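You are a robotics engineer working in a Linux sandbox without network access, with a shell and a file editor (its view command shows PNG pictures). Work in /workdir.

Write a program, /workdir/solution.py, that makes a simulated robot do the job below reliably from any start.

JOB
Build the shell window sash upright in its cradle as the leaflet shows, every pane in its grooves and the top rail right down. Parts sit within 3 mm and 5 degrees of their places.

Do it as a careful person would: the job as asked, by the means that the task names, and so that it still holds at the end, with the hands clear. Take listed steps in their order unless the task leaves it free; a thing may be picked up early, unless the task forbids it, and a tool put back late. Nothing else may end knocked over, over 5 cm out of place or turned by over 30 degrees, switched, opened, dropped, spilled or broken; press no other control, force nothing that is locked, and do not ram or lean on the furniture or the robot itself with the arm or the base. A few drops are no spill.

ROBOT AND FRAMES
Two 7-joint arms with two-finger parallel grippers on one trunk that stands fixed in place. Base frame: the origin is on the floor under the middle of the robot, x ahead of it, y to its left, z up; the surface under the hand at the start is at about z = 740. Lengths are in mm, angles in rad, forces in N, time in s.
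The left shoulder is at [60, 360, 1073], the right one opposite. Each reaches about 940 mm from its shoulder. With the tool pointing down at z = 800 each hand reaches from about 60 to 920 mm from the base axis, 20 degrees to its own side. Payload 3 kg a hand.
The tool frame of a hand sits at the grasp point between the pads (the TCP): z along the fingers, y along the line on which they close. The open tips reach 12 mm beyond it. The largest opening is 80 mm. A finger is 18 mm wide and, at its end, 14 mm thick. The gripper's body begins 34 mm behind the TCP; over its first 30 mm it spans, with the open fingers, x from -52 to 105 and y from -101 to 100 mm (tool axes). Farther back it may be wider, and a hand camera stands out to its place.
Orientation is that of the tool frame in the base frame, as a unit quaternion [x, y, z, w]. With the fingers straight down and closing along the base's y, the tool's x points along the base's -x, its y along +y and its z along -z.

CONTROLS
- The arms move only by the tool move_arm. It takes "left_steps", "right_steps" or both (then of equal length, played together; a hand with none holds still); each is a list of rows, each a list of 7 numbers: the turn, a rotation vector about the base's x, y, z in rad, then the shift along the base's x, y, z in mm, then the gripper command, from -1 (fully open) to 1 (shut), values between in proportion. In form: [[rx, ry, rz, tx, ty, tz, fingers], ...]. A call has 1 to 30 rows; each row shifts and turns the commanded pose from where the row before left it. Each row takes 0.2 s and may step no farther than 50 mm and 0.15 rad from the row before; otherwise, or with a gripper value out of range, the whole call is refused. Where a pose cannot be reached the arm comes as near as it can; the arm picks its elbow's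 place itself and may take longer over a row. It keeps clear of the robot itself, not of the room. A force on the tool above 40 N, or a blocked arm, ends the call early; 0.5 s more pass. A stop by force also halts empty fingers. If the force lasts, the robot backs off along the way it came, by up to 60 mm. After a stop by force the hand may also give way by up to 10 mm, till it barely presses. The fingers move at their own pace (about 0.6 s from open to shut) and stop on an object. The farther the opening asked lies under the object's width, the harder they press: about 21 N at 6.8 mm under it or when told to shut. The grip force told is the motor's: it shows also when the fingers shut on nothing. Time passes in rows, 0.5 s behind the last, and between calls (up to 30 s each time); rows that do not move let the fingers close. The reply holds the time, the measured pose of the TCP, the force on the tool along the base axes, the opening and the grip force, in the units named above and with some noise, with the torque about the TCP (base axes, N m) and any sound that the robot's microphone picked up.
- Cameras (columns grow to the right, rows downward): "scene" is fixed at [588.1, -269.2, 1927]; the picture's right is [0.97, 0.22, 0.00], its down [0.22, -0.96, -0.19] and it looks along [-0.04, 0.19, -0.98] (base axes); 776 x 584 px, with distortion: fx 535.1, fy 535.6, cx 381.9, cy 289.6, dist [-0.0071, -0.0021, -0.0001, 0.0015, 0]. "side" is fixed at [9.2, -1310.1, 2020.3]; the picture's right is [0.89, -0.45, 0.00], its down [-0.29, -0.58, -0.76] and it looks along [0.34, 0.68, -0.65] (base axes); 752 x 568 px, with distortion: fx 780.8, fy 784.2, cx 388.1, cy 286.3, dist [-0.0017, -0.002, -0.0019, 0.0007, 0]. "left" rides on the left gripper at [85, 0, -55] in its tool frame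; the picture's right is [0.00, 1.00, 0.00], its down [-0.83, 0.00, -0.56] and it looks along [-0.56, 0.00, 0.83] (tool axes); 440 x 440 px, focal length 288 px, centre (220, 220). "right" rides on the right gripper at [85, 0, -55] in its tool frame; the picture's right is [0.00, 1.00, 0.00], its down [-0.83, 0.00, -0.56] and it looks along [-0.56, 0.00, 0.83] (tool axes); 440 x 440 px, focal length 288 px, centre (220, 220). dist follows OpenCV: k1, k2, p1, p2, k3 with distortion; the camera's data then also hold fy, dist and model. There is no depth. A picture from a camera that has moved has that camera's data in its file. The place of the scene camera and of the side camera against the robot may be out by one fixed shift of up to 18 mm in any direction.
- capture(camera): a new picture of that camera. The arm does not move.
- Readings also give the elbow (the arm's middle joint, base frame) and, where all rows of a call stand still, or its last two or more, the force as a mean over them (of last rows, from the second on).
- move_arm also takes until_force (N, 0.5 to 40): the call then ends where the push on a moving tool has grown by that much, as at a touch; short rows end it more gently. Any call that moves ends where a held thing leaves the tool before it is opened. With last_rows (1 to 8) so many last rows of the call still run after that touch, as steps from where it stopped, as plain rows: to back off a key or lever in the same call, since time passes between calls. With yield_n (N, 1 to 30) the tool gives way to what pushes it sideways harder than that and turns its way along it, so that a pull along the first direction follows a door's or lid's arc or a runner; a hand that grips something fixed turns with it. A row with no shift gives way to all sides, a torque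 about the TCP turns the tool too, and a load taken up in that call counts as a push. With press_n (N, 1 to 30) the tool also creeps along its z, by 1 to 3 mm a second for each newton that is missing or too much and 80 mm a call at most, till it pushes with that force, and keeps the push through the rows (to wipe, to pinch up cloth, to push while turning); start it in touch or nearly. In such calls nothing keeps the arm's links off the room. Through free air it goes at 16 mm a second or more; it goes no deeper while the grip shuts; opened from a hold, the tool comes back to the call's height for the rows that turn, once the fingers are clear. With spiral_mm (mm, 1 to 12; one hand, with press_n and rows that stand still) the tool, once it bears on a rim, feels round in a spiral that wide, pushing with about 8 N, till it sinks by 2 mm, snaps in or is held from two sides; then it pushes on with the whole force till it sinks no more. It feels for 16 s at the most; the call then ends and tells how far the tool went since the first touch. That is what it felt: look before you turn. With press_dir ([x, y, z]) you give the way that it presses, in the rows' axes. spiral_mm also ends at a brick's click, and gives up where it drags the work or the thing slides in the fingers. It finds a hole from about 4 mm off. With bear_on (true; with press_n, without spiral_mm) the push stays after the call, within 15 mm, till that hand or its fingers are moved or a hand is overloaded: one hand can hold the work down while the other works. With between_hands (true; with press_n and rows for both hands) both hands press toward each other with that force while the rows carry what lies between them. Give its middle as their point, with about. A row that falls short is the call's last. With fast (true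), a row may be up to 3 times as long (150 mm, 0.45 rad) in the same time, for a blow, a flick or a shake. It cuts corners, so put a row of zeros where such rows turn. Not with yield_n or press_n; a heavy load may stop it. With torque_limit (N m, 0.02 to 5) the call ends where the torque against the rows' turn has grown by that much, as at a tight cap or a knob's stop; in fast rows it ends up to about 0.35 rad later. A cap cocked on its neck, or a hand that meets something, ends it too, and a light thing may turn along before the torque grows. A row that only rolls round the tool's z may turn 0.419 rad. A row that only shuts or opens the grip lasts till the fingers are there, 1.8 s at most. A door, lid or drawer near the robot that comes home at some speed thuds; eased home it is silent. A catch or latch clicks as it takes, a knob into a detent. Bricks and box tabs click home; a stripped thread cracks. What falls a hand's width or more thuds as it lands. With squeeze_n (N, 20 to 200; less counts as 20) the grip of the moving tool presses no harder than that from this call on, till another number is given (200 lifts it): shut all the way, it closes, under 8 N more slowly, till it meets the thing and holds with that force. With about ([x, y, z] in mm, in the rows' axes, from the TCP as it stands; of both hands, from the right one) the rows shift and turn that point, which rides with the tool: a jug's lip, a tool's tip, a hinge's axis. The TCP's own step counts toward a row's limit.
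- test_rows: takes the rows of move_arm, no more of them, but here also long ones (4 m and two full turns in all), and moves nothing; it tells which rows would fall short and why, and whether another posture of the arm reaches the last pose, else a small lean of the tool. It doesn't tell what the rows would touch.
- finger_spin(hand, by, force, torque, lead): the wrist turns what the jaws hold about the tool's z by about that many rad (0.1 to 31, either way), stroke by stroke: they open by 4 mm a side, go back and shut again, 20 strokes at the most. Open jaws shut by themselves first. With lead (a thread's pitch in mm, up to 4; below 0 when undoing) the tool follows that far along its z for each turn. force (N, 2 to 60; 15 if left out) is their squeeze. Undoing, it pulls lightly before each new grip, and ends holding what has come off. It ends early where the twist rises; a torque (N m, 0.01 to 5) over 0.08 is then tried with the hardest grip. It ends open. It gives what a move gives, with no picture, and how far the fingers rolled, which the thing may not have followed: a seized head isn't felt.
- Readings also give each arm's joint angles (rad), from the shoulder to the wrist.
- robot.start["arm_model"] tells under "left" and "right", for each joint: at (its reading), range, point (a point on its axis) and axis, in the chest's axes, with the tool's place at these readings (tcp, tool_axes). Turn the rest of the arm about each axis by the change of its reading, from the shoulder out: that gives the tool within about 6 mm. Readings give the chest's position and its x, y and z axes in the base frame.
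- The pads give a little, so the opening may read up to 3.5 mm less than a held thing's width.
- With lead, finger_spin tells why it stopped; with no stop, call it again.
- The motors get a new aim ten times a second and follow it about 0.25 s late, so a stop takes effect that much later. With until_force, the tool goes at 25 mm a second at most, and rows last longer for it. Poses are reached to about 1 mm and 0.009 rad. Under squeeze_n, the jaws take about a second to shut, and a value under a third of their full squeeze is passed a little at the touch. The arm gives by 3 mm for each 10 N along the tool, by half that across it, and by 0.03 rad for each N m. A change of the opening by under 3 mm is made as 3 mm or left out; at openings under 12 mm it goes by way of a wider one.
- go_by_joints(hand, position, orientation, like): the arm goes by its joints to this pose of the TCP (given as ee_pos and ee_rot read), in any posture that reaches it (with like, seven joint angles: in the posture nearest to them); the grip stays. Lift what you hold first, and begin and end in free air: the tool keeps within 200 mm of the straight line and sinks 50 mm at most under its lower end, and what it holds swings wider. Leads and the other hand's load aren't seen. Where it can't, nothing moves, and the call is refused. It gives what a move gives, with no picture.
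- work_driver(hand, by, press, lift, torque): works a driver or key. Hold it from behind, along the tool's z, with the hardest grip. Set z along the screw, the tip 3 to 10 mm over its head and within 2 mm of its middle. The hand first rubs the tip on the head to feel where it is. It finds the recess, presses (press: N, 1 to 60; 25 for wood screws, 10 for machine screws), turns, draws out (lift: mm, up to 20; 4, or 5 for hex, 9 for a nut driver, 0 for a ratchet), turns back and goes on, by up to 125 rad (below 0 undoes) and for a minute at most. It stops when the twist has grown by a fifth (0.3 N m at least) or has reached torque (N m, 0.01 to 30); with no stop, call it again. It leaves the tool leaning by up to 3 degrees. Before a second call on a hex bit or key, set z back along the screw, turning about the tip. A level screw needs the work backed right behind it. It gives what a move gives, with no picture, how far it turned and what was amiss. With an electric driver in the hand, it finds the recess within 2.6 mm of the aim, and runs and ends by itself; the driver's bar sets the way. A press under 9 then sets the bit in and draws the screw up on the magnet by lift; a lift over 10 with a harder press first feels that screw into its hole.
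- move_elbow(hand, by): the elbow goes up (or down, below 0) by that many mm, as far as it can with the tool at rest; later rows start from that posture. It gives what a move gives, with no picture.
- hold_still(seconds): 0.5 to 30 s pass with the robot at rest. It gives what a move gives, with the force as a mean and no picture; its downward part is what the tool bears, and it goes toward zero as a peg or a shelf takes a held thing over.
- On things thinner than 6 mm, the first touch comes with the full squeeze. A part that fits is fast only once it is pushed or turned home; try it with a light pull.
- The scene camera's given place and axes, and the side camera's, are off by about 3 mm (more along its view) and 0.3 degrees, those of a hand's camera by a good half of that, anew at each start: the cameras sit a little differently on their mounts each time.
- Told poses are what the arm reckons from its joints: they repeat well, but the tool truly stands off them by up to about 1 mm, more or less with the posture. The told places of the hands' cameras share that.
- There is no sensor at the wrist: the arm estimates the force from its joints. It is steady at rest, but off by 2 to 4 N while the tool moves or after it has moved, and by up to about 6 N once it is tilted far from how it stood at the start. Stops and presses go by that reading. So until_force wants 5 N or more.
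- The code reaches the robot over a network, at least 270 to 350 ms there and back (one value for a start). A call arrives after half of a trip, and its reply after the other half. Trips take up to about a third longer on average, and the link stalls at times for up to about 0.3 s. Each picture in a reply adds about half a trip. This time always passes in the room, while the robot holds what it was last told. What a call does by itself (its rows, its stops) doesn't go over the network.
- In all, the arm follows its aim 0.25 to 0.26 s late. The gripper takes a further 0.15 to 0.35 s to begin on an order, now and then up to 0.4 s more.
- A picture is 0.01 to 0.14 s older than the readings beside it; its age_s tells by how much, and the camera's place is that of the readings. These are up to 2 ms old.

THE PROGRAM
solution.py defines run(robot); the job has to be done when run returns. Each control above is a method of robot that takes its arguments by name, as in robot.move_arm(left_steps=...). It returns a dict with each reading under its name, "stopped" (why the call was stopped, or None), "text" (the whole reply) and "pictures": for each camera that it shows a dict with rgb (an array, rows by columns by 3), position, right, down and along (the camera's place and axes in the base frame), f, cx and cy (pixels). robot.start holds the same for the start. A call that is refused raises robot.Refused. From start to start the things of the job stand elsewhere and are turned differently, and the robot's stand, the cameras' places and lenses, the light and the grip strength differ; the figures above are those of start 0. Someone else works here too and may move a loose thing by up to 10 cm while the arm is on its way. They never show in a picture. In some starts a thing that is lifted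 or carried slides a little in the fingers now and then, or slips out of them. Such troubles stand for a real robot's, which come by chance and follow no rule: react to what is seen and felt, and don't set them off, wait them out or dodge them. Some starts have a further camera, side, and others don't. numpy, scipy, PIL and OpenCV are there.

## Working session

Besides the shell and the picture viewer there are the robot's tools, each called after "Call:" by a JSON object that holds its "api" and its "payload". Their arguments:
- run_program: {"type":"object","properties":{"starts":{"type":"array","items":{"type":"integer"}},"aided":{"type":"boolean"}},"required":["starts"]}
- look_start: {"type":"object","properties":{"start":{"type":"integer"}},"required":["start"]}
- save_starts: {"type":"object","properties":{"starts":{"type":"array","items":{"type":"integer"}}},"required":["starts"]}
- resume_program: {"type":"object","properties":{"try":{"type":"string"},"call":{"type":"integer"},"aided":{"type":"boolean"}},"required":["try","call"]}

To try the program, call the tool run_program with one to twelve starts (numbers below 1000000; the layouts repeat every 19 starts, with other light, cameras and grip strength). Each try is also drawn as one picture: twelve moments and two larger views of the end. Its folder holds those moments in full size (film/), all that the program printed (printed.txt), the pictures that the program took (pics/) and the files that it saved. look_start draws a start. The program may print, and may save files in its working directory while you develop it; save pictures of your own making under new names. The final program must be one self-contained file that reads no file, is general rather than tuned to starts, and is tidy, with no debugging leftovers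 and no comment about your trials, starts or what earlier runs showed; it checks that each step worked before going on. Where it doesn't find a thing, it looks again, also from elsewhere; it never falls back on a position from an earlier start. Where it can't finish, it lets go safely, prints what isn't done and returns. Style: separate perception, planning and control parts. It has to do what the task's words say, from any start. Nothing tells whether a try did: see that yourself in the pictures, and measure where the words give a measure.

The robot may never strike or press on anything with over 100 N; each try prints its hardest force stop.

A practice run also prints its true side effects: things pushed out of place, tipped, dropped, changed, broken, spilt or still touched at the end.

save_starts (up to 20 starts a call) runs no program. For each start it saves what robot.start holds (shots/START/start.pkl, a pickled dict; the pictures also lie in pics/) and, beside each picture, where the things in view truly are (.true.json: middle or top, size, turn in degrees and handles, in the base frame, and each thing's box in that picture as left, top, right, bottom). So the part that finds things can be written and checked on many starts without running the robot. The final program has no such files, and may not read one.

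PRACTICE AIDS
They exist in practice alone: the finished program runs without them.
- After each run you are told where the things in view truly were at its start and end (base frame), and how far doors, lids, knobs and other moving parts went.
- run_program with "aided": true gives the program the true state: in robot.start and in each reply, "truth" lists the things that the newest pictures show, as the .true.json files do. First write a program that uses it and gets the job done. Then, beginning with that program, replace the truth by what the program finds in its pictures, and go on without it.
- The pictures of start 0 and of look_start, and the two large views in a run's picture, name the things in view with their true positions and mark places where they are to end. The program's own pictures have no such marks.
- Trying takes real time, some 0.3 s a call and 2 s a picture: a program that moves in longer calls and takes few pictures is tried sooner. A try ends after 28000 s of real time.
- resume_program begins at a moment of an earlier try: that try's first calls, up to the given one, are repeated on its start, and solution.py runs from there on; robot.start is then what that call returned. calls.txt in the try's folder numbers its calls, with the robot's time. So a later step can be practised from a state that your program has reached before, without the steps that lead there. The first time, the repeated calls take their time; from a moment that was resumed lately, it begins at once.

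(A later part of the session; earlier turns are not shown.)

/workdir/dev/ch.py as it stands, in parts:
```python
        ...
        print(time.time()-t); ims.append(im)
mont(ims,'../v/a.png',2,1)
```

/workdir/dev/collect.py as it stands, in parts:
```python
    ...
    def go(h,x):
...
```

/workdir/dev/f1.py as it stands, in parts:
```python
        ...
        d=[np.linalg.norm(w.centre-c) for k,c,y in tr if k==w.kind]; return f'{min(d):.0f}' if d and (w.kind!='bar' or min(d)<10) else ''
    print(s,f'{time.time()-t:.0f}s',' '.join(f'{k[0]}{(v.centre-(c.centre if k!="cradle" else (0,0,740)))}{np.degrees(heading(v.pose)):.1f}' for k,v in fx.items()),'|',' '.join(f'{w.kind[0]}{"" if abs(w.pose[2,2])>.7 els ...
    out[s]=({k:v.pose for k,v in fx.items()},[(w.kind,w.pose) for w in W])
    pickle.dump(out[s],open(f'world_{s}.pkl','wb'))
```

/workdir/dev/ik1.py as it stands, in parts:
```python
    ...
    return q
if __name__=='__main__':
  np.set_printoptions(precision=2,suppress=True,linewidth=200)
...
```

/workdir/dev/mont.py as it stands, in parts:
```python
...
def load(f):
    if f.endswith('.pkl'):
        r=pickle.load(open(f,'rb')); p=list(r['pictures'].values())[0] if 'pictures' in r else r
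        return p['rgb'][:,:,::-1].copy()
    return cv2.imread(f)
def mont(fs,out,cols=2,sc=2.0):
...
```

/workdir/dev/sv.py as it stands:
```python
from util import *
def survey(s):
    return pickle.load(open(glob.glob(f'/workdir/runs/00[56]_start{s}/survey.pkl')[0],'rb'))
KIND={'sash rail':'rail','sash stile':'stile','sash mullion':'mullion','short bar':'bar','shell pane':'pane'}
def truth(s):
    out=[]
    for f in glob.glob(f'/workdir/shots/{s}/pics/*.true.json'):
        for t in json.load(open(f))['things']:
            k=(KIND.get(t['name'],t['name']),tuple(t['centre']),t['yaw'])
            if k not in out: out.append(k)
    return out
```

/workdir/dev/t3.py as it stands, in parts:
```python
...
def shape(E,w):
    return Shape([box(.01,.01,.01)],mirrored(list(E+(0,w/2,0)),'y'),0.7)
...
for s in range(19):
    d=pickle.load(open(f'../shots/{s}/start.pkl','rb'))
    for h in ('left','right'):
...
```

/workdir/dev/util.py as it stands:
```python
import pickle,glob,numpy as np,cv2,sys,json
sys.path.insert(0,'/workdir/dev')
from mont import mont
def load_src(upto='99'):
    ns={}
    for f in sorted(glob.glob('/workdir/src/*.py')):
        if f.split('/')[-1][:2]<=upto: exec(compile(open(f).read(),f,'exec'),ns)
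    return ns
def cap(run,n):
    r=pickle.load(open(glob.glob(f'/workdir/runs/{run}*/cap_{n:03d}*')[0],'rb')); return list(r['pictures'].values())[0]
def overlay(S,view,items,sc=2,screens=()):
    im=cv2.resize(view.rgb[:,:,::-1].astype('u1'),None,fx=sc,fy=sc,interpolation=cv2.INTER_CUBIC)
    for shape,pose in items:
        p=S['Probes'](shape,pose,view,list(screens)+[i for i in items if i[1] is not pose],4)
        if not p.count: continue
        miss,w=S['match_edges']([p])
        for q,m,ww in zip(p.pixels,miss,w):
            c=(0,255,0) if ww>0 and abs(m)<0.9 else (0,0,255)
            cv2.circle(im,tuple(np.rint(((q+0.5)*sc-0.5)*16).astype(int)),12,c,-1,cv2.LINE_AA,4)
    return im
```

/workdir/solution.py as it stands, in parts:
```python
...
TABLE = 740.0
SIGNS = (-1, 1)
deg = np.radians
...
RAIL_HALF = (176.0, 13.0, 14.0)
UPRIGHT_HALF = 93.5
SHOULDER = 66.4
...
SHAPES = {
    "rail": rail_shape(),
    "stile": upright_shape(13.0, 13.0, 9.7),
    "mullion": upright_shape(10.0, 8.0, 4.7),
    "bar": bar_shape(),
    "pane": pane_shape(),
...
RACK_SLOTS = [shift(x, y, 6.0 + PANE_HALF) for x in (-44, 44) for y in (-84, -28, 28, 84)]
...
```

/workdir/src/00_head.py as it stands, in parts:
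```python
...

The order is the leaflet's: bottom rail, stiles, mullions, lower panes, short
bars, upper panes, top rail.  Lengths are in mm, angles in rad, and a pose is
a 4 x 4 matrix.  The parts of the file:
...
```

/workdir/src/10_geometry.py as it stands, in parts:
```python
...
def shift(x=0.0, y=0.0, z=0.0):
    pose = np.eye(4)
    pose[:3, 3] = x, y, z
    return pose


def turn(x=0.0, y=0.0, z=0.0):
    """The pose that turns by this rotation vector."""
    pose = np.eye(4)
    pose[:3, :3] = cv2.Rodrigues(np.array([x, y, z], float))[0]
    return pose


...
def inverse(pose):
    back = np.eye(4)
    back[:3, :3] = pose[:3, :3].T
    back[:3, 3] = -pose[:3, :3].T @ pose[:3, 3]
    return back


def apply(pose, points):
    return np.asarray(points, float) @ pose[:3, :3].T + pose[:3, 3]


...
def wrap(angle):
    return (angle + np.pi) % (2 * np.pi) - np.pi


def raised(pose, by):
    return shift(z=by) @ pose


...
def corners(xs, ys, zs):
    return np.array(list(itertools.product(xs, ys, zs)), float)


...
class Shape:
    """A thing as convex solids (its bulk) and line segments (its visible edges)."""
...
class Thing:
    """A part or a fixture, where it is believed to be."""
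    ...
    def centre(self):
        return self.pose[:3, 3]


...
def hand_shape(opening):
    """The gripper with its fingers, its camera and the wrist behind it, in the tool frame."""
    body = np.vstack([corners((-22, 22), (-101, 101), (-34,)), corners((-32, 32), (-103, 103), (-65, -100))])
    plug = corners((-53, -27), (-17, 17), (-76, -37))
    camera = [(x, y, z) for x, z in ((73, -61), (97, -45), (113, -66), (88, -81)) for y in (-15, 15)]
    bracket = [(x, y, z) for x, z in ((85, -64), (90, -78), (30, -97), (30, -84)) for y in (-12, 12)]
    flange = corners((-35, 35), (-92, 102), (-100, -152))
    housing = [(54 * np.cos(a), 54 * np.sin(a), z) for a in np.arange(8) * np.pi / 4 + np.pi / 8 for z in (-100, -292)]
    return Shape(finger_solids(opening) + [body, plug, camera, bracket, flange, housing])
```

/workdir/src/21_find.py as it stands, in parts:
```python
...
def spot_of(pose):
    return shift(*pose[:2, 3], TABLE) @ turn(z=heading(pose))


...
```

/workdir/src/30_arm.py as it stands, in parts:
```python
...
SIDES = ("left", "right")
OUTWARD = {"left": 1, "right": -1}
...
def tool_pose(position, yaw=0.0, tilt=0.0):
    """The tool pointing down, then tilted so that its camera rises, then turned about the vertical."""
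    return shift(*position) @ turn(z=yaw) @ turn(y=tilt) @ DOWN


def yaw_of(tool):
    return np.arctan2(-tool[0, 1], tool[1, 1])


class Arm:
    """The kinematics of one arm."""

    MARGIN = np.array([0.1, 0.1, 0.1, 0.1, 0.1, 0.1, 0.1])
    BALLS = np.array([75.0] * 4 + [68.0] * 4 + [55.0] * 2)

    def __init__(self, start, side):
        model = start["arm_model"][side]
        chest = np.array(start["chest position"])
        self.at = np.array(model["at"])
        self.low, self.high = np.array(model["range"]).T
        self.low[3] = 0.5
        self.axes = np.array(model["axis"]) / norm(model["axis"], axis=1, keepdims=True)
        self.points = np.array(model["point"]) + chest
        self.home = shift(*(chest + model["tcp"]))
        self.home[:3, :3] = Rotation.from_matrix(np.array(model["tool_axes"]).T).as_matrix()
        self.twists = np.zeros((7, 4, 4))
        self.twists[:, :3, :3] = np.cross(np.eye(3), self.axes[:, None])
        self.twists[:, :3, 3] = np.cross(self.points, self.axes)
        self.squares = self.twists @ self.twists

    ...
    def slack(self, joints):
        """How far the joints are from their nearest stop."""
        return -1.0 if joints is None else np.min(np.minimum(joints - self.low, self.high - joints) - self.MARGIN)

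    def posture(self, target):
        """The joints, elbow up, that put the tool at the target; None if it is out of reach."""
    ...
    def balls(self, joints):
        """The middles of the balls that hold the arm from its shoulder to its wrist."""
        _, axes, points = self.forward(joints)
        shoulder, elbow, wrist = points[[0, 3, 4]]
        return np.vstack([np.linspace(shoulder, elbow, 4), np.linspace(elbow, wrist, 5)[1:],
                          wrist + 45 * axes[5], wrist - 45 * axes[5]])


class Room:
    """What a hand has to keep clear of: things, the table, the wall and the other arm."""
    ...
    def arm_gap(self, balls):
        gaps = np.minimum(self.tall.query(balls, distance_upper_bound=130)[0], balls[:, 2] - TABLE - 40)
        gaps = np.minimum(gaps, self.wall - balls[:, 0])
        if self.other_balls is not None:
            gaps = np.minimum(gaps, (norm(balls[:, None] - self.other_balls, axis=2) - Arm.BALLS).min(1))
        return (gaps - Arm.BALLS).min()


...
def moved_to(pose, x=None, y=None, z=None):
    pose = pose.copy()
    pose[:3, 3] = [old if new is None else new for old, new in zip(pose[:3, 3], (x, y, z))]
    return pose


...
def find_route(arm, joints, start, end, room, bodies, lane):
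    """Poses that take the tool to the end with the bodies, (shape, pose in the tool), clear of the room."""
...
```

```bash
cd /workdir && sed -i 's/    MARGIN = np.array(\[0.1, 0.1, 0.1, 0.1, 0.1, 0.1, 0.1\])/    MARGIN = 0.1/; s/        self.low\[3\] = 0.5/        self.low[3], self.low[5] = 0.5, -0.2/' src/30_arm.py && cat > src/31_plan.py <<'EOF'


# =============================================================================
# Planning: the job, and ways to take a part and to put it somewhere
# =============================================================================

LOOK_RISE = 75.0
FLIPS = [np.diag([x, y, x * y, 1.0]) for x in SIGNS for y in SIGNS]


class Place:
    """A part's place in the cradle's frame, the level at which it enters, and how far it may slide down unheld."""

    def __init__(self, name, kind, pose, mouth, slide=0.0):
        self.name, self.kind, self.pose, self.slide = name, kind, pose, slide
        self.rise = mouth + 8.0 - apply(pose, SHAPES[kind].corners)[:, 2].min()


def leaflet_steps():
    cheeks, rail_top = 35.0, 43.0
    middle = rail_top + SHOULDER
    tips = middle + UPRIGHT_HALF
    standing = turn(y=np.pi / 2)
    openings = list(enumerate((114.0, 38.0, -38.0, -114.0), 1))
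    return [
        [Place("bottom rail", "rail", shift(z=rail_top - RAIL_HALF[2]), cheeks)],
        [Place(f"stile {k}", "stile", shift(x, 0, middle) @ standing, rail_top) for k, x in ((1, 157.0), (2, -157.0))],
        [Place(f"mullion {k}", "mullion", shift(x, 0, middle) @ standing, rail_top) for k, x in ((1, 76.0), (2, 0.0), (3, -76.0))],
        [Place(f"lower pane {k}", "pane", shift(x, 0, middle - 36.7), tips, 92.0) for k, x in openings],
        [Place(f"short bar {k}", "bar", shift(x, 0, middle), tips, 60.0) for k, x in openings],
        [Place(f"upper pane {k}", "pane", shift(x, 0, middle + 36.7), tips, 22.0) for k, x in openings],
        [Place("top rail", "rail", shift(z=middle + SHOULDER + RAIL_HALF[2]), tips)],
    ]


class World:
    """The fixtures, the loose parts, and the parts built in by their places."""

    def __init__(self, fixtures, loose=(), built=()):
        self.fixtures, self.loose, self.built = fixtures, list(loose), dict(built)
        self.cradle, self.rack = fixtures["cradle"], fixtures["rack"]
        self.wall = fixtures["leaflet"].centre[0] + 205
        self.lane = self.cradle.centre[0] - 150

    def things(self, but=()):
        return [thing for thing in [*self.fixtures.values(), *self.loose, *self.built.values()] if thing not in but]

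    def goal(self, place):
        return self.cradle.pose @ place.pose

    def later(self, places, loose):
        """The world once these places are filled as well, with these parts still loose."""
        return World(self.fixtures, loose, {**self.built, **{place: Thing(place.kind, self.goal(place)) for place in places}})

    def room(self, but=()):
        return Room(self.things(but), self.wall)


def grips(part, aside):
    """(cost, tool pose) of the grips on a part: those for building it in, or any for setting it aside."""
    top = apply(part.pose, part.shape.corners)[:, 2].max() - TABLE
    tilts = [(abs(tilt) / 5, tilt) for tilt in (0, 10, -10, 20, -20, 30, -30, 40, -40)]
    if part.kind == "pane":
        options = [(cost, 0, top - 4, tilt, 0) for cost, tilt in tilts[:7]]
    elif part.kind == "rail":
        options = [(cost + abs(x) / 8 + extra, x, top - depth, tilt, 0) for cost, tilt in tilts[:7]
                   for x in (0, 20, -20, 38, -38) for extra, depth in ((0, 11), (5, 0))]
    elif part.kind == "bar":
        options = [(cost + 4 * across, 0, 0, tilt, across) for cost, tilt in tilts for across in (0, 1)] if aside else [(0, 0, 0, 0, 0)]
    elif aside:
        options = [(cost + abs(x) / 20, x, top - 10, tilt, 0) for cost, tilt in tilts for x in (0, 30, -30, 55, -55)]
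    else:
        options = [(abs(tilt - 45) / 3 + abs(x - 59) / 4, x, 0, tilt, 0) for tilt in (33, 39, 45, 48) for x in (55, 59, 63)]
    for (cost, x, height, tilt, across), end in itertools.product(options, (0, np.pi)):
        tool = turn(z=end + across * np.pi / 2) @ tool_pose((x, 0, 0), 0, deg(tilt))
        lowest = apply(tool, hand_shape(40).corners)[:, 2].min()
        yield cost, spot_of(part.pose) @ raised(tool, max(height, 2.2 - lowest))


class Way:
    """How a hand takes a part, and where it lets go of it."""

    def __init__(self, part, side, take):
        self.part, self.side, self.take = part, side, take
        self.in_hand = inverse(take) @ part.pose
        self.width = np.ptp(apply(self.in_hand, part.shape.corners)[:, 1])
        self.opening = self.place = self.goal = self.put = None
        self.cost = self.lift = 0.0


class Planner:
    """Chooses hands, grips and free spots."""

    def __init__(self, arms):
        self.arms = arms

    def strain(self, side, poses, room):
        """The cost of bringing an arm to these poses: infinite where it can't get there."""
        arm, cost = self.arms[side], 0.0
        for pose in poses:
            joints = arm.posture(pose)
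            if joints is None or room.arm_gap(arm.balls(joints)) < 12:
                return np.inf
            cost = max(cost, 12 * (0.3 - arm.slack(joints)) + max(0.0, 1.2 - joints[3]))
        return cost

    @staticmethod
    def crowding(gap):
        return np.inf if gap < 3 else 1.5 * max(0.0, 7 - gap)

    def taking(self, way, room):
        """The cost of taking the part this way; sets the opening."""
        cost = self.strain(way.side, [way.take, raised(way.take, LOOK_RISE)], room)
        if cost == np.inf:
            return cost
        options = []
        for extra, spare in ((0, 26), (2, 14)):
            opening = round(min(way.width + spare, 80))
            gap = min(room.gap(hand_shape(opening), raised(way.take, by)) for by in (0, 15, 35, 55, LOOK_RISE))
            options.append((extra + self.crowding(gap), opening))
        extra, way.opening = min(options)
        return cost + extra

    def putting(self, way, goals, rise, slide, room):
        """The cost of bringing the part to the best of the goals; sets where the hand lets go."""
        best, hand = np.inf, hand_shape(round(min(way.width + 12, 80)))
        for goal in goals:
            tool = goal @ inverse(way.in_hand)
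            if tool[2, 2] > -0.5 or self.arms[way.side].posture(raised(tool, rise)) is None:
                continue
            lift = next((by for by in np.arange(max(0.0, slide - 26), slide + 1, 2) if room.gap(hand, raised(tool, by)) >= 3), None)
            if lift is None:
                continue
            put = raised(tool, lift)
            cost = self.strain(way.side, [put, raised(tool, rise), raised(put, 70)], room) + lift / 4
            cost += self.crowding(min(room.gap(hand, raised(put, by)) for by in ((8, 25, 50) if slide else (0, 12, 25, 50))))
            cost += 0.5 * abs(wrap(yaw_of(put) - yaw_of(way.take)))
            if cost < best:
                best, way.goal, way.put, way.lift = cost, goal, put, lift
        return best

    def best_way(self, world, parts, aside, putting):
        """The cheapest way to take one of the parts and put it as putting(way, room) says; None if there is none."""
        room, best = world.room(), None
        rooms = {part: world.room([part]) for part in parts}
        options = sorted(((cost, part, take) for part in parts for cost, take in grips(part, aside)), key=lambda one: one[0])
        for (cost, part, take), side in itertools.product(options, SIDES):
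            if best and cost >= best.cost - best.lift / 4 - 1.5:
                break
            way = Way(part, side, take)
            way.cost = cost + self.taking(way, room)
            if way.cost < (best.cost if best else np.inf):
                way.cost += putting(way, rooms[part])
                best = way if way.cost < (best.cost if best else np.inf) else best
        return best

    def into(self, world, parts, place):
        """A way to build one of the parts in at the place."""
        goals = [world.goal(place) @ flip for flip in FLIPS]
        way = self.best_way(world, parts, False, lambda one, room: self.putting(one, goals, place.rise, place.slide, room))
        if way:
            way.place = place
        return way

    def off_table(self, world, part):
        """A way to take the part at all."""
        return self.best_way(world, [part], True, lambda way, room: 0.0)

    @staticmethod
    def free_spots(world, part):
        """Poses on the bare table, in front of the sash and to its right, at which the part could lie."""
        x, y = world.cradle.centre[:2]
        wish = {"rail": (x - 175, y), "bar": (x - 140, y)}.get(part.kind, (min(x - 40, 560), y - 400))
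        resting = inverse(spot_of(part.pose)) @ part.pose
        room, spots = world.room([part]), []
        for dx, dy, angle in itertools.product(range(-245, 150, 35), range(-490, 300, 35), (90, 0, 45, 135)):
            pose = shift(x + dx, y + dy, TABLE) @ turn(z=deg(angle)) @ resting
            outline = apply(pose, part.shape.corners)
            if outline[:, 0].min() > x - 280 and outline[:, 1].min() > y - 560:
                spots.append((norm(pose[:2, 3] - wish) + 25 * (angle != 90), len(spots), pose))
        return (pose for _, _, pose in sorted(spots) if room.gap(part.shape, pose, table=False) > 32)

    def aside(self, world, part, suits):
        """A way to lay the part on a free spot that suits(part as it would lie there)."""
        if self.off_table(world, part) is None:
            return None
        for pose in itertools.islice(self.free_spots(world, part), 60):
            if suits(Thing(part.kind, pose)):
                goals = [pose, spot_of(pose) @ HALF_TURN @ inverse(spot_of(pose)) @ pose]
                way = self.best_way(world, [part], True, lambda one, room: self.putting(one, goals, 45.0, 0.0, room))
                if way:
                    return way
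        return None

    def handy(self, world, part, place):
        """A way to lay the part where it can be taken easily for the place."""
        def suits(moved):
            others = [thing for thing in world.loose if thing is not part]
            way = self.into(World(world.fixtures, others + [moved], world.built), [moved], place)
            return way is not None and self.taking(way, World(world.fixtures, others + [moved], world.built).room()) < 2.5
        return self.aside(world, part, suits)

    def next_way(self, world, places):
        """The next move of a step: a part into a place, else a part to a handy spot, else something out of its way."""
        parts = [part for part in world.loose if part.kind == places[0].kind]
        for place in places:
            way = self.into(world, parts, place)
            if way:
                return way
        for part in parts:
            way = self.handy(world, part, places[0])
            if way:
                return way
        for part, other in itertools.product(parts, world.loose):
            without = World(world.fixtures, [thing for thing in world.loose if thing is not other], world.built)
            if other is not part and other.kind != "pane" and self.off_table(without, part):
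                way = self.aside(world, other, lambda moved: True)
                if way:
                    return way
        return None

    def clearing(self, world, steps):
        """A move, if one is needed, that gets a part away from where the sash would shut it in."""
        for index, places in reversed(list(enumerate(steps))):
            kinds = {step[0].kind for step in steps[index:]}
            standing = [place for step in steps[:index] for place in step] + places[:-1]
            for part in world.loose:
                if part.kind == places[0].kind != "pane":
                    others = [thing for thing in world.loose if thing.kind in kinds - {part.kind}]
                    way = self.off_table(world.later(standing, others + [part]), part)
                    if way is None or way.cost > 9:
                        def suits(moved):
                            way = self.off_table(world.later(standing, others + [moved]), moved)
                            return way is not None and way.cost < 1.5
                        way = self.aside(world, part, suits)
                        if way:
                            return way
        return None


def viewpoint(target, distance, yaw, slope):
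    """The tool pose whose camera looks at the target, along the yaw and by the slope off the vertical."""
    camera = tool_pose((0, 0, 0), yaw, np.arctan2(0.5607, 0.828) - slope) @ CAMERA_IN_TOOL
    camera[:3, 3] = target - distance * camera[:3, 2]
    return camera @ inverse(CAMERA_IN_TOOL)
EOF
cd dev && cat > p1.py <<'EOF'
from sv import *
import time
S=load_src(); globals().update(S)
np.set_printoptions(precision=0,suppress=True,linewidth=200)
def load_world(s):
    fx,W=pickle.load(open(f'world_{s}.pkl','rb')); fx={k:Thing(k,v) for k,v in fx.items()}
    fx['cradle'].pose[2,3]=740
    loose=[Thing(k,shift(*c)@turn(z=deg(y))) for k,c,y in truth(s) if k in('rail','stile','mullion')]
    loose+=[Thing(k,raised(spot_of(p),7)) for k,p in W if k=='bar']
    if s==5: loose.append(Thing('bar',shift(900,-372,747)))
    loose+=[Thing('pane',moved_to(fx['rack'].pose,z=740)@r) for r in RACK_SLOTS]
    return World(fx,loose)
def desc(w):
    t=np.degrees(np.arccos(-w.take[2,2]))
    return f"{(w.place.name.replace(' ','')[0]+w.place.name[-1]) if w.place else '>'+w.part.kind+str(w.goal[:2,3])}:{w.side[0]}{t:.0f}c{w.cost-w.lift/4:.0f}"+(f'^{w.lift:.0f}' if w.lift else '')
if __name__=='__main__':
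  for s in map(int,sys.argv[1:]):
    st=pickle.load(open(f'../shots/{s}/start.pkl','rb')); arms={h:Arm(st,h) for h in SIDES}; P=Planner(arms); world=load_world(s); steps=leaflet_steps(); out=[]; t=time.time()
    def do(w):
        arm=arms[w.side]; park=tool_pose((250,520*OUTWARD[w.side],1080)); look=raised(w.take,LOOK_RISE)
        r1=find_route(arm,arm.posture(park),park,look,world.room(),[(hand_shape(w.opening),np.eye(4))],world.lane)
        hov=raised(w.put,(w.place.rise if w.place else 45)-w.lift)
        r2=find_route(arm,arm.posture(w.take),w.take,hov,world.room([w.part]),[(hand_shape(round(w.width)),np.eye(4)),(w.part.shape,w.in_hand)],world.lane)
        w.part.pose=w.goal
        if w.place: world.loose.remove(w.part); world.built[w.place]=w.part
        r3=find_route(arm,arm.posture(w.put),w.put,park,world.room(),[(hand_shape(round(w.width+12)),np.eye(4))],world.lane)
        out.append(desc(w)+''.join(f'!R{k}' for k,r in enumerate((r1,r2,r3)) if r is None))
    for i,places in enumerate(steps):
        if i==1:
            for k in range(8):
                w=P.clearing(world,steps[1:])
                if not w: break
                do(w)
        for k in range(12):
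            todo=[p for p in places if p not in world.built]
            if not todo: break
            w=P.next_way(world,todo)
            if not w: out.append('FAIL '+todo[0].name); world=world.later(todo,world.loose); break
            do(w)
    print(s,f'{time.time()-t:.0f}s',' '.join(out),flush=True)
EOF
export OMP_NUM_THREADS=1 OPENBLAS_NUM_THREADS=1; timeout 500 python p1.py 0 1 > a.txt 2>&1 & timeout 500 python p1.py 10 11 > b.txt 2>&1; wait; cat a.txt b.txt
```

```text
0 114s bl:l0c3 >rail[337. 140.]:r0c6 >bar[442.   0.]:l0c1 >mullion[ 477. -490.]:r20c11 s1:r45c1 s2:l39c3 m1:r45c1 m2:r45c1 >rail[372.   0.]:r0c0 >rail[372.   0.]:l0c0 >rail[372.   0.]:l0c0 >rail[372.   0.]:l0c0 >rail[372.   0.]:l0c0 >rail[372.   0.]:l0c0 >rail[372.   0.]:l0c0 >rail[372.   0.]:l0c0 >rail[372.   0.]:l0c0 >rail[372.   0.]:l0c0 l1:l0c0^68 l2:l0c0^68 l3:l0c0^66 l4:r0c0^66 s1:l0c1^54 s2:r0c0^54 s3:r0c7^54 >bar[442.   0.]:l10c3 s4:l0c0^54 u1:l0c0 u2:l0c0 u3:l0c0 u4:l0c2 tl:l0c0
1 5s bl:l0c3 >rail[388.  51.]:l0c0 s1:r45c1 s2:l39c3 m1:r45c5 m2:r45c0 FAIL mullion 3 l1:l0c0^68 l2:l0c0^68 l3:l0c0^68 l4:l0c0^68 s1:l0c1^54 s2:r0c0^54 s3:r0c4^54 >bar[493.  51.]:l10c6 s4:r0c0^54 u1:l0c1 u2:l0c1 u3:l0c1 u4:l0c1 tl:l0c0
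10 96s bl:r0c3 >rail[457. -65.]:l0c0 >bar[ 387. -100.]:r20c9 >bar[387.   5.]:r0c1 s1:r45c2 s2:r45c2 m1:r45c5 m2:r45c2 >rail[ 457. -100.]:l0c0 >rail[ 457. -100.]:l0c0 >rail[ 457. -100.]:l0c0 >rail[ 457. -100.]:l0c0 >rail[ 457. -100.]:l0c0 >rail[ 457. -100.]:l0c0 >rail[ 457. -100.]:l0c0 >rail[ 457. -100.]:l0c0 >rail[ 457. -100.]:l0c0 >rail[ 457. -100.]:l0c0 l1:l0c0^68 l2:l0c0^68 l3:l0c0^66 l4:l10c4^72 s1:l0c0^54 s2:r0c0^54 s3:r0c5^34 >bar[ 387. -100.]:r10c7 s4:r0c1^34 u1:l0c0 u2:l0c0 u3:l0c0 u4:l10c4 tl:l0c0
11 95s bl:l0c3 >rail[337.  19.]:r0c3 >bar[442. -86.]:r0c5 s1:r45c2 >stile[ 547. -436.]:r0c5 s2:r45c2 m1:r45c0 m2:r45c2 >rail[337. -51.]:l0c0 >rail[337. -51.]:l0c0 >rail[337. -51.]:l0c0 >rail[337. -51.]:l0c0 >rail[337. -51.]:l0c0 >rail[337. -51.]:l0c0 >rail[337. -51.]:l0c0 >rail[337. -51.]:l0c0 >rail[337. -51.]:l0c0 >rail[337. -51.]:l0c0 l1:l0c0^68 l2:l0c0^68 l3:l0c0^66 l4:r0c0^66 s1:l0c1^54 s2:r0c0^54 >bar[442. -51.]:l10c9 s3:r0c0^54 >bar[442. -51.]:l0c7 s4:r0c0^34 u1:l0c0 u2:l0c0 u3:l0c0 u4:l0c0 tl:l0c0
```

```bash
cd /workdir/dev && cat > p2.py <<'EOF'
from p1 import *
np.set_printoptions(precision=1,suppress=True,linewidth=200)
w=load_world(1); steps=leaflet_steps()
W=w.later(steps[0]+steps[1]+steps[2][:2],[]); room=W.room(); pl=steps[2][2]
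part=Thing('mullion',shift(500,-400,748))
names=['tip','stem','root']*2+['body','plug','cam','brk','flange','housing']
hs=hand_shape(32); sol=[Shape([s]) for s in hs.solids]
for tilt in (42,45,48,51,54,57,60):
  for x in (59,63,68):
    tool=tool_pose((x,0,0),0,deg(tilt)); lo=apply(tool,hs.corners)[:,2].min(); take=spot_of(part.pose)@raised(tool,2.2-lo)
    ih=inverse(take)@part.pose; own=Room([part],9999).gap(hand_shape(46),take,False)
    out=[]
    for f in FLIPS:
        t=W.goal(pl)@f@inverse(ih)
        if t[2,2]>-.5 or t[1,2]<0: continue
        g=[room.gap(s,t) for s in sol]; out.append(' '.join(f'{n}{v:.1f}' for n,v in zip(names,g) if v<12))
    print(tilt,x,f'h{2.2-lo:.1f} own{own:.1f}',out)
EOF
python p2.py
```

```text
42 59 h16.3 own13.0 ['body-13.9 cam7.7 brk2.1']
42 63 h16.3 own13.0 ['body-10.9 cam7.8 brk3.6']
42 68 h16.3 own13.0 ['body-7.0 cam7.4 brk5.5']
45 59 h16.1 own13.0 ['body-10.0 cam8.1 brk2.0']
45 63 h16.1 own13.0 ['body-7.2 cam7.9 brk3.6']
45 68 h16.1 own13.0 ['body-3.3 cam7.9 brk5.8']
48 59 h16.8 own12.7 ['body-6.9 cam8.2 brk2.8']
48 63 h16.8 own13.0 ['body-4.2 cam8.5 brk4.7']
48 68 h16.8 own13.0 ['body-0.0 cam9.1 brk7.1']
51 59 h20.1 own13.0 ['body-5.7 cam10.9 brk6.1']
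51 63 h20.1 own13.0 ['body-2.4 brk8.2']
51 68 h20.1 own13.0 ['body1.8 brk10.8']
54 59 h23.3 own13.0 ['body-4.0 brk9.4']
54 63 h23.3 own13.0 ['body-0.7 brk11.6']
54 68 h23.3 own13.0 ['body3.3']
57 59 h26.5 own13.0 ['body-2.4']
57 63 h26.5 own13.0 ['body0.7']
57 68 h26.5 own13.0 ['body4.5']
60 59 h29.6 own13.0 ['body-1.1']
60 63 h29.6 own13.0 ['body1.8']
60 68 h29.6 own13.0 ['body5.5']
```

```bash
cd /workdir && python - <<'EOF'
p='/workdir/src/10_geometry.py'; s=open(p).read()
s=s.replace("corners((-32, 32), (-103, 103), (-65, -100))","corners((-33, 33), (-103, 103), (-90, -100))")
open(p,'w').write(s)
p='/workdir/src/31_plan.py'; s=open(p).read()
s=s.replace('''shift(x, 0, middle) @ standing, rail_top) for k, x in ((1, 76.0)''','''shift(x, 0, middle) @ standing, rail_top, 12.0) for k, x in ((1, 76.0)''')
s=s.replace('''        for part, other in itertools.product(parts, world.loose):
            without = World(world.fixtures, [thing for thing in world.loose if thing is not other], world.built)
            if other is not part and other.kind != "pane" and self.off_table(without, part):''','''        for part, other in itertools.product([one for one in parts if not self.off_table(world, one)], world.loose):
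            without = World(world.fixtures, [thing for thing in world.loose if thing is not other], world.built)
            if other is not part and other.kind != "pane" and self.off_table(without, part):''')
open(p,'w').write(s)
EOF
cd dev; export OMP_NUM_THREADS=1 OPENBLAS_NUM_THREADS=1; timeout 550 python p1.py 0 1 2 3 4 5 6 7 8 9 > a.txt 2>&1 & timeout 550 python p1.py 10 11 12 13 14 15 16 17 18 > b.txt 2>&1; wait; cat a.txt b.txt | sed -E 's/ [lu][1-4]:l0c[0-2](\^6.)?//g; s/ +/ /g'
```

```text
0 14s bl:l0c3 >rail[337. 140.]:r0c6 >bar[442. 0.]:l0c1 >mullion[ 477. -490.]:r20c11 s1:r45c1 s2:r45c1 m1:r45c1 m2:r45c1 m3:r45c3^10 l4:r0c0^68 s1:l0c1^54 s2:r0c1^54 s3:r0c0^54 >bar[442. 0.]:l10c3 s4:l0c0^54 tl:r0c0
1 5s bl:l0c3 >rail[388. 51.]:l0c0 s1:r45c1 s2:l39c3 m1:r45c5 m2:r45c0 FAIL mullion 3 s1:l0c1^54 s2:r0c0^54 s3:r0c4^54 >bar[493. 51.]:l10c6 s4:r0c0^54 tl:l0c0
2 13s bl:l0c3 >bar[443. -1.]:l0c4 >bar[373. -1.]:l10c6 >bar[ 443. -106.]:l0c0 s1:l45c1 s2:r45c4 m1:r45c1 m2:r45c1 >mullion[ 548. -386.]:r0c0 m3:r45c3^10 s1:r0c0^54 s2:r0c0^54 s3:r0c1^54 s4:r0c0^54 FAIL top rail
3 9s bl:l0c5 >bar[443. 50.]:l0c1 s1:l45c1 s2:r45c1 m1:r45c1 m2:r45c1 m3:r45c3^10 s1:l0c0^54 s2:r0c0^54 s3:l0c0^54 >bar[443. 50.]:l10c3 s4:r0c0^54 FAIL top rail
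4 5s bl:l0c5 >rail[388. -1.]:l0c2 >bar[493. -36.]:l0c0 s1:r45c1 s2:r45c2 m1:r45c2 m2:r45c7 m3:r45c2^10 l4:r0c0^68 s1:l0c0^54 s2:l0c1^54 s3:l0c1^54 >bar[493. -1.]:r20c12 s4:r0c0^54 tl:l0c0
5 14s bl:l0c3 >rail[338. 60.]:r0c13 s1:r45c2 s2:r45c3 m1:r45c1 m2:r45c2 m3:r45c3^10 l4:r0c0^68 s1:l0c1^54 s2:l0c0^54 >bar[ 443. -150.]:r10c3 s3:r0c0^54 FAIL short bar 4 u4:r0c0 tl:l0c1
6 5s bl:l0c3 >rail[ 373. -100.]:r0c3 >bar[ 443. -100.]:r0c2 >bar[ 443. -205.]:l10c6 s1:r45c2 s2:r45c3 m1:r45c2 m2:r45c2 m3:r45c4^10 l4:r0c0^68 s1:r0c0^54 s2:r0c1^54 >bar[ 443. -100.]:r10c6 s3:r0c0^54 >bar[ 443. -100.]:r10c3 s4:r0c0^54 tl:l0c0
7 93s FAIL bottom rail >bar[ 493. -102.]:r40c10 >bar[ 423. -102.]:l20c10 >bar[493. 3.]:r0c4 s1:r45c2 s2:r45c2 m1:r45c0 m2:r45c2 >mullion[ 563. -487.]:r0c0 m3:r45c1^10 l4:r0c0^68 s1:r0c0^54 s2:r0c0^54 s3:r0c1^54 >bar[ 493. -102.]:l10c9 s4:r0c0^54 u4:l10c5 FAIL top rail
8 6s bl:r0c5 >rail[ 409. -100.]:l0c2 >bar[ 339. -100.]:r0c4 >mullion[ 549. -555.]:r30c17 s1:r45c2 s2:r45c3 m1:r45c1 m2:r45c3 m3:r45c3^10 l1:r0c0^68 l2:r0c0^68 l3:r0c0^68 l4:r0c0^68 s1:l0c0^54 s2:l0c1^54 s3:l0c1^54 >bar[ 339. -100.]:r10c3 s4:l0c0^54 u3:r0c0 u4:r0c0 tl:l0c0
9 11s bl:l0c3 >bar[493. 50.]:l0c3 >bar[423. 50.]:l0c1 s1:r45c1 s2:r45c2 m1:r45c4 m2:r45c1 m3:r45c3^10 s1:l0c1^54 s2:l0c0^54 s3:l0c0^54 >bar[493. 50.]:l20c5 s4:r0c0^54 FAIL top rail
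10 10s bl:r0c3 >rail[457. -65.]:l0c0 >bar[ 387. -100.]:r20c9 >bar[387. 5.]:r0c1 s1:r45c2 s2:r45c2 m1:r45c5 m2:r45c2 >mullion[ 562. -485.]:r0c4 m3:r45c1^10 l4:l10c4^72 s1:l0c0^54 s2:r0c0^54 s3:r0c2^54 >bar[ 387. -100.]:r10c7 s4:r0c1^54 u4:l10c4 tl:l0c0
11 10s bl:l0c3 >rail[337. 19.]:r0c3 >bar[442. -86.]:r0c5 s1:r45c2 >stile[ 547. -436.]:r0c5 s2:r45c2 m1:r45c0 m2:r45c0 m3:r45c3^10 l4:r0c0^68 s1:l0c1^54 s2:r0c0^54 >bar[442. -51.]:l10c9 s3:r0c0^54 >bar[442. -51.]:l0c7 s4:r0c0^54 tl:l0c0
12 9s bl:l0c3 >rail[492. 50.]:l0c11 >bar[422. 50.]:r10c3 s1:r45c2 s2:r45c1 m1:r45c2 m2:r45c2 m3:r45c3^10 s1:l0c1^54 s2:r0c0^54 >bar[422. 50.]:r0c5 s3:r0c0^54 FAIL short bar 4 tl:l0c0
13 22s bl:l0c3 s1:r45c1 s2:r33c7 m1:r45c0 m2:r45c1 m3:r45c3^10 s1:r0c0^54 s2:l0c0^54 >bar[408. 49.]:r10c6 s3:r0c0^54 >bar[443. 49.]:l0c4 s4:r0c0^54 FAIL top rail
14 31s bl:r0c3 >bar[458. -50.]:r0c4 s1:r45c1 s2:r45c1 m1:r45c0 m2:r39c10 FAIL mullion 3 s1:r0c0^54 s2:r0c0^54 >bar[493. -50.]:l20c5 s3:r0c2^54 >bar[493. -50.]:l10c8 s4:r0c2^54 FAIL top rail
15 6s bl:l0c3 >bar[422. -0.]:r0c4 >bar[457. -70.]:r10c3 s1:r45c2 s2:r39c5 m1:r45c0 m2:r45c1 FAIL mullion 3 s1:r0c0^54 s2:l0c0^54 s3:l0c0^54 >bar[422. -0.]:r10c5 s4:r0c0^54 tl:r0c0
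16 7s bl:l0c3 >bar[ 492. -100.]:r0c6 s1:r45c1 s2:r45c1 m1:r45c4 m2:r45c4 m3:r45c3^10 l4:r0c0^68 s1:r0c0^54 s2:l0c1^54 s3:l0c2^54 FAIL short bar 4 u4:l10c4 FAIL top rail
17 31s bl:r0c3 >bar[458. 35.]:r10c7 s1:r45c1 s2:r45c1 m1:r45c1 m2:r45c2 m3:r45c3^10 l4:r0c0^68 s1:l0c1^54 s2:l0c1^54 s3:l0c1^54 >bar[493. 0.]:l20c7 s4:r0c0^54 FAIL top rail
18 10s bl:l0c3 >rail[409. 35.]:l0c6 >bar[339. 0.]:r0c4 >bar[ 339. -105.]:l0c4 s1:r45c5!R1 s2:r45c2 m1:r45c1 m2:r45c2 >mullion[ 549. -385.]:r0c0 m3:r45c3^10 l4:r0c0^68 s1:r0c0^54 s2:l0c0^54 s3:l0c0^54 >bar[339. 0.]:l20c5 s4:r0c0^54 tl:l0c0
```

```bash
cd /workdir/dev && cat > draw.py <<'EOF'
from p1 import *
def draw(world,label='',sc=0.5):
    im=np.full((int(800*sc),int(1400*sc),3),40,'u1')
    px=lambda P:np.c_[(700-P[:,1])*sc,(1050-P[:,0])*sc].astype('i4')
    for t in world.things():
        col={'cradle':(120,120,120),'rack':(120,120,120),'leaflet':(200,200,200),'pane':(255,255,255)}.get(t.kind,(60,140,230))
        for s in t.shape.solids: cv2.fillConvexPoly(im,cv2.convexHull(px(apply(t.pose,s))),col)
    for x in range(300,1001,100): cv2.putText(im,str(x),(0,int((1050-x)*sc)),0,.35,(0,255,0))
    for y in range(-600,601,200): cv2.putText(im,str(y),(int((700-y)*sc),im.shape[0]-3),0,.35,(0,255,0))
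    cv2.putText(im,label,(40,25),0,.8,(0,255,255),2); return im
if __name__=='__main__':
    mont([draw(load_world(int(s)),s,0.45) for s in sys.argv[1:]],'../v/a.png',3,1)
EOF
python draw.py 1 2 3 5 7 9 12 13 14 15 16 17
```

```text
(no output)
```

View /workdir/v/a.png

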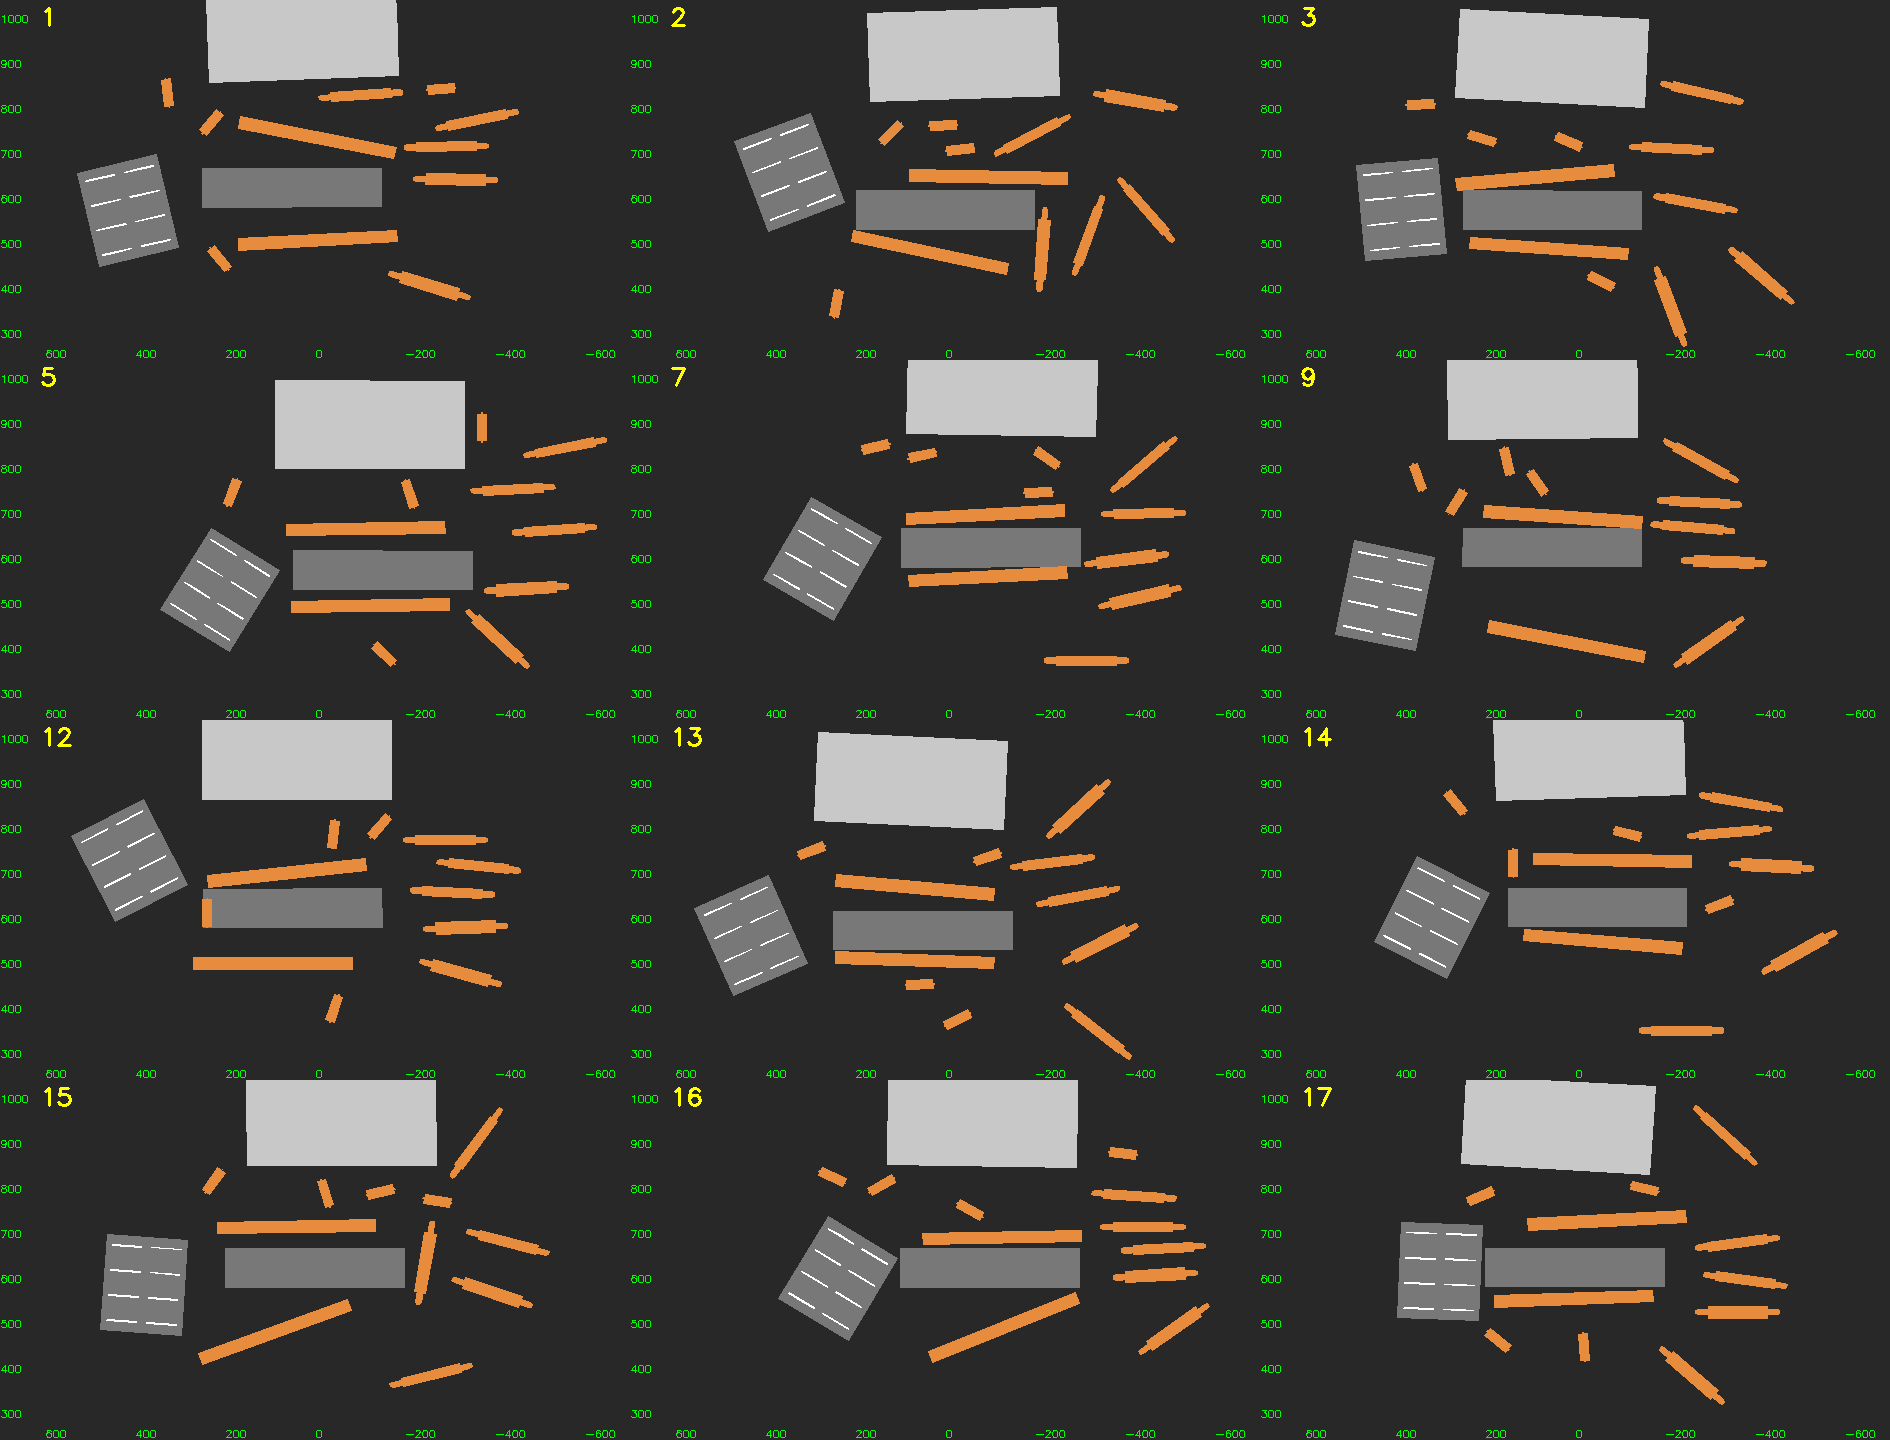

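```bash
cd /workdir/dev && cat > p3.py <<'EOF'
from p1 import *
for s in (2,3,9,13,14):
    st=pickle.load(open(f'../shots/{s}/start.pkl','rb')); arms={h:Arm(st,h) for h in SIDES}; P=Planner(arms); world=load_world(s); steps=leaflet_steps()
    rails=[t for t in world.loose if t.kind=='rail']
    for r in rails:
        W=world.later([p for st_ in steps[:-1] for p in st_],[r])
        a=P.off_table(world,r); b=P.off_table(W,r)
        print(s,r.centre,None if a is None else round(a.cost,1),None if b is None else round(b.cost,1))
    W=world.later([p for st_ in steps[:-1] for p in st_],[])
    r=Thing('rail',shift(world.cradle.centre[0]-175,world.cradle.centre[1],754)@turn(z=np.pi/2)); W.loose=[r]
    b=P.off_table(W,r); print('  ideal',b and b.cost, P.into(W,[r],steps[-1][0]).cost)
EOF
python p3.py
```

```text
2 [489.  33. 754.] 0.0 None
2 [657. -97. 754.] None None
  ideal 0.0 1.79835052152022e-05
3 [498.  57. 754.] 2.0 None
3 [656.  88. 754.] None None
  ideal 0.0 0.0005041707655357719
9 [424.  19. 754.] 0.0 0.0
9 [701.  27. 754.] None None
  ideal 0.0 0.0008744828555089512
13 [516.  67. 754.] None None
13 [678.  66. 754.] 0.0 None
  ideal 0.0 0.00032008423890839133
14 [557. -63. 754.] None None
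14 [738. -83. 754.] 0.0 None
  ideal 0.0 0.0006215911391771467
```

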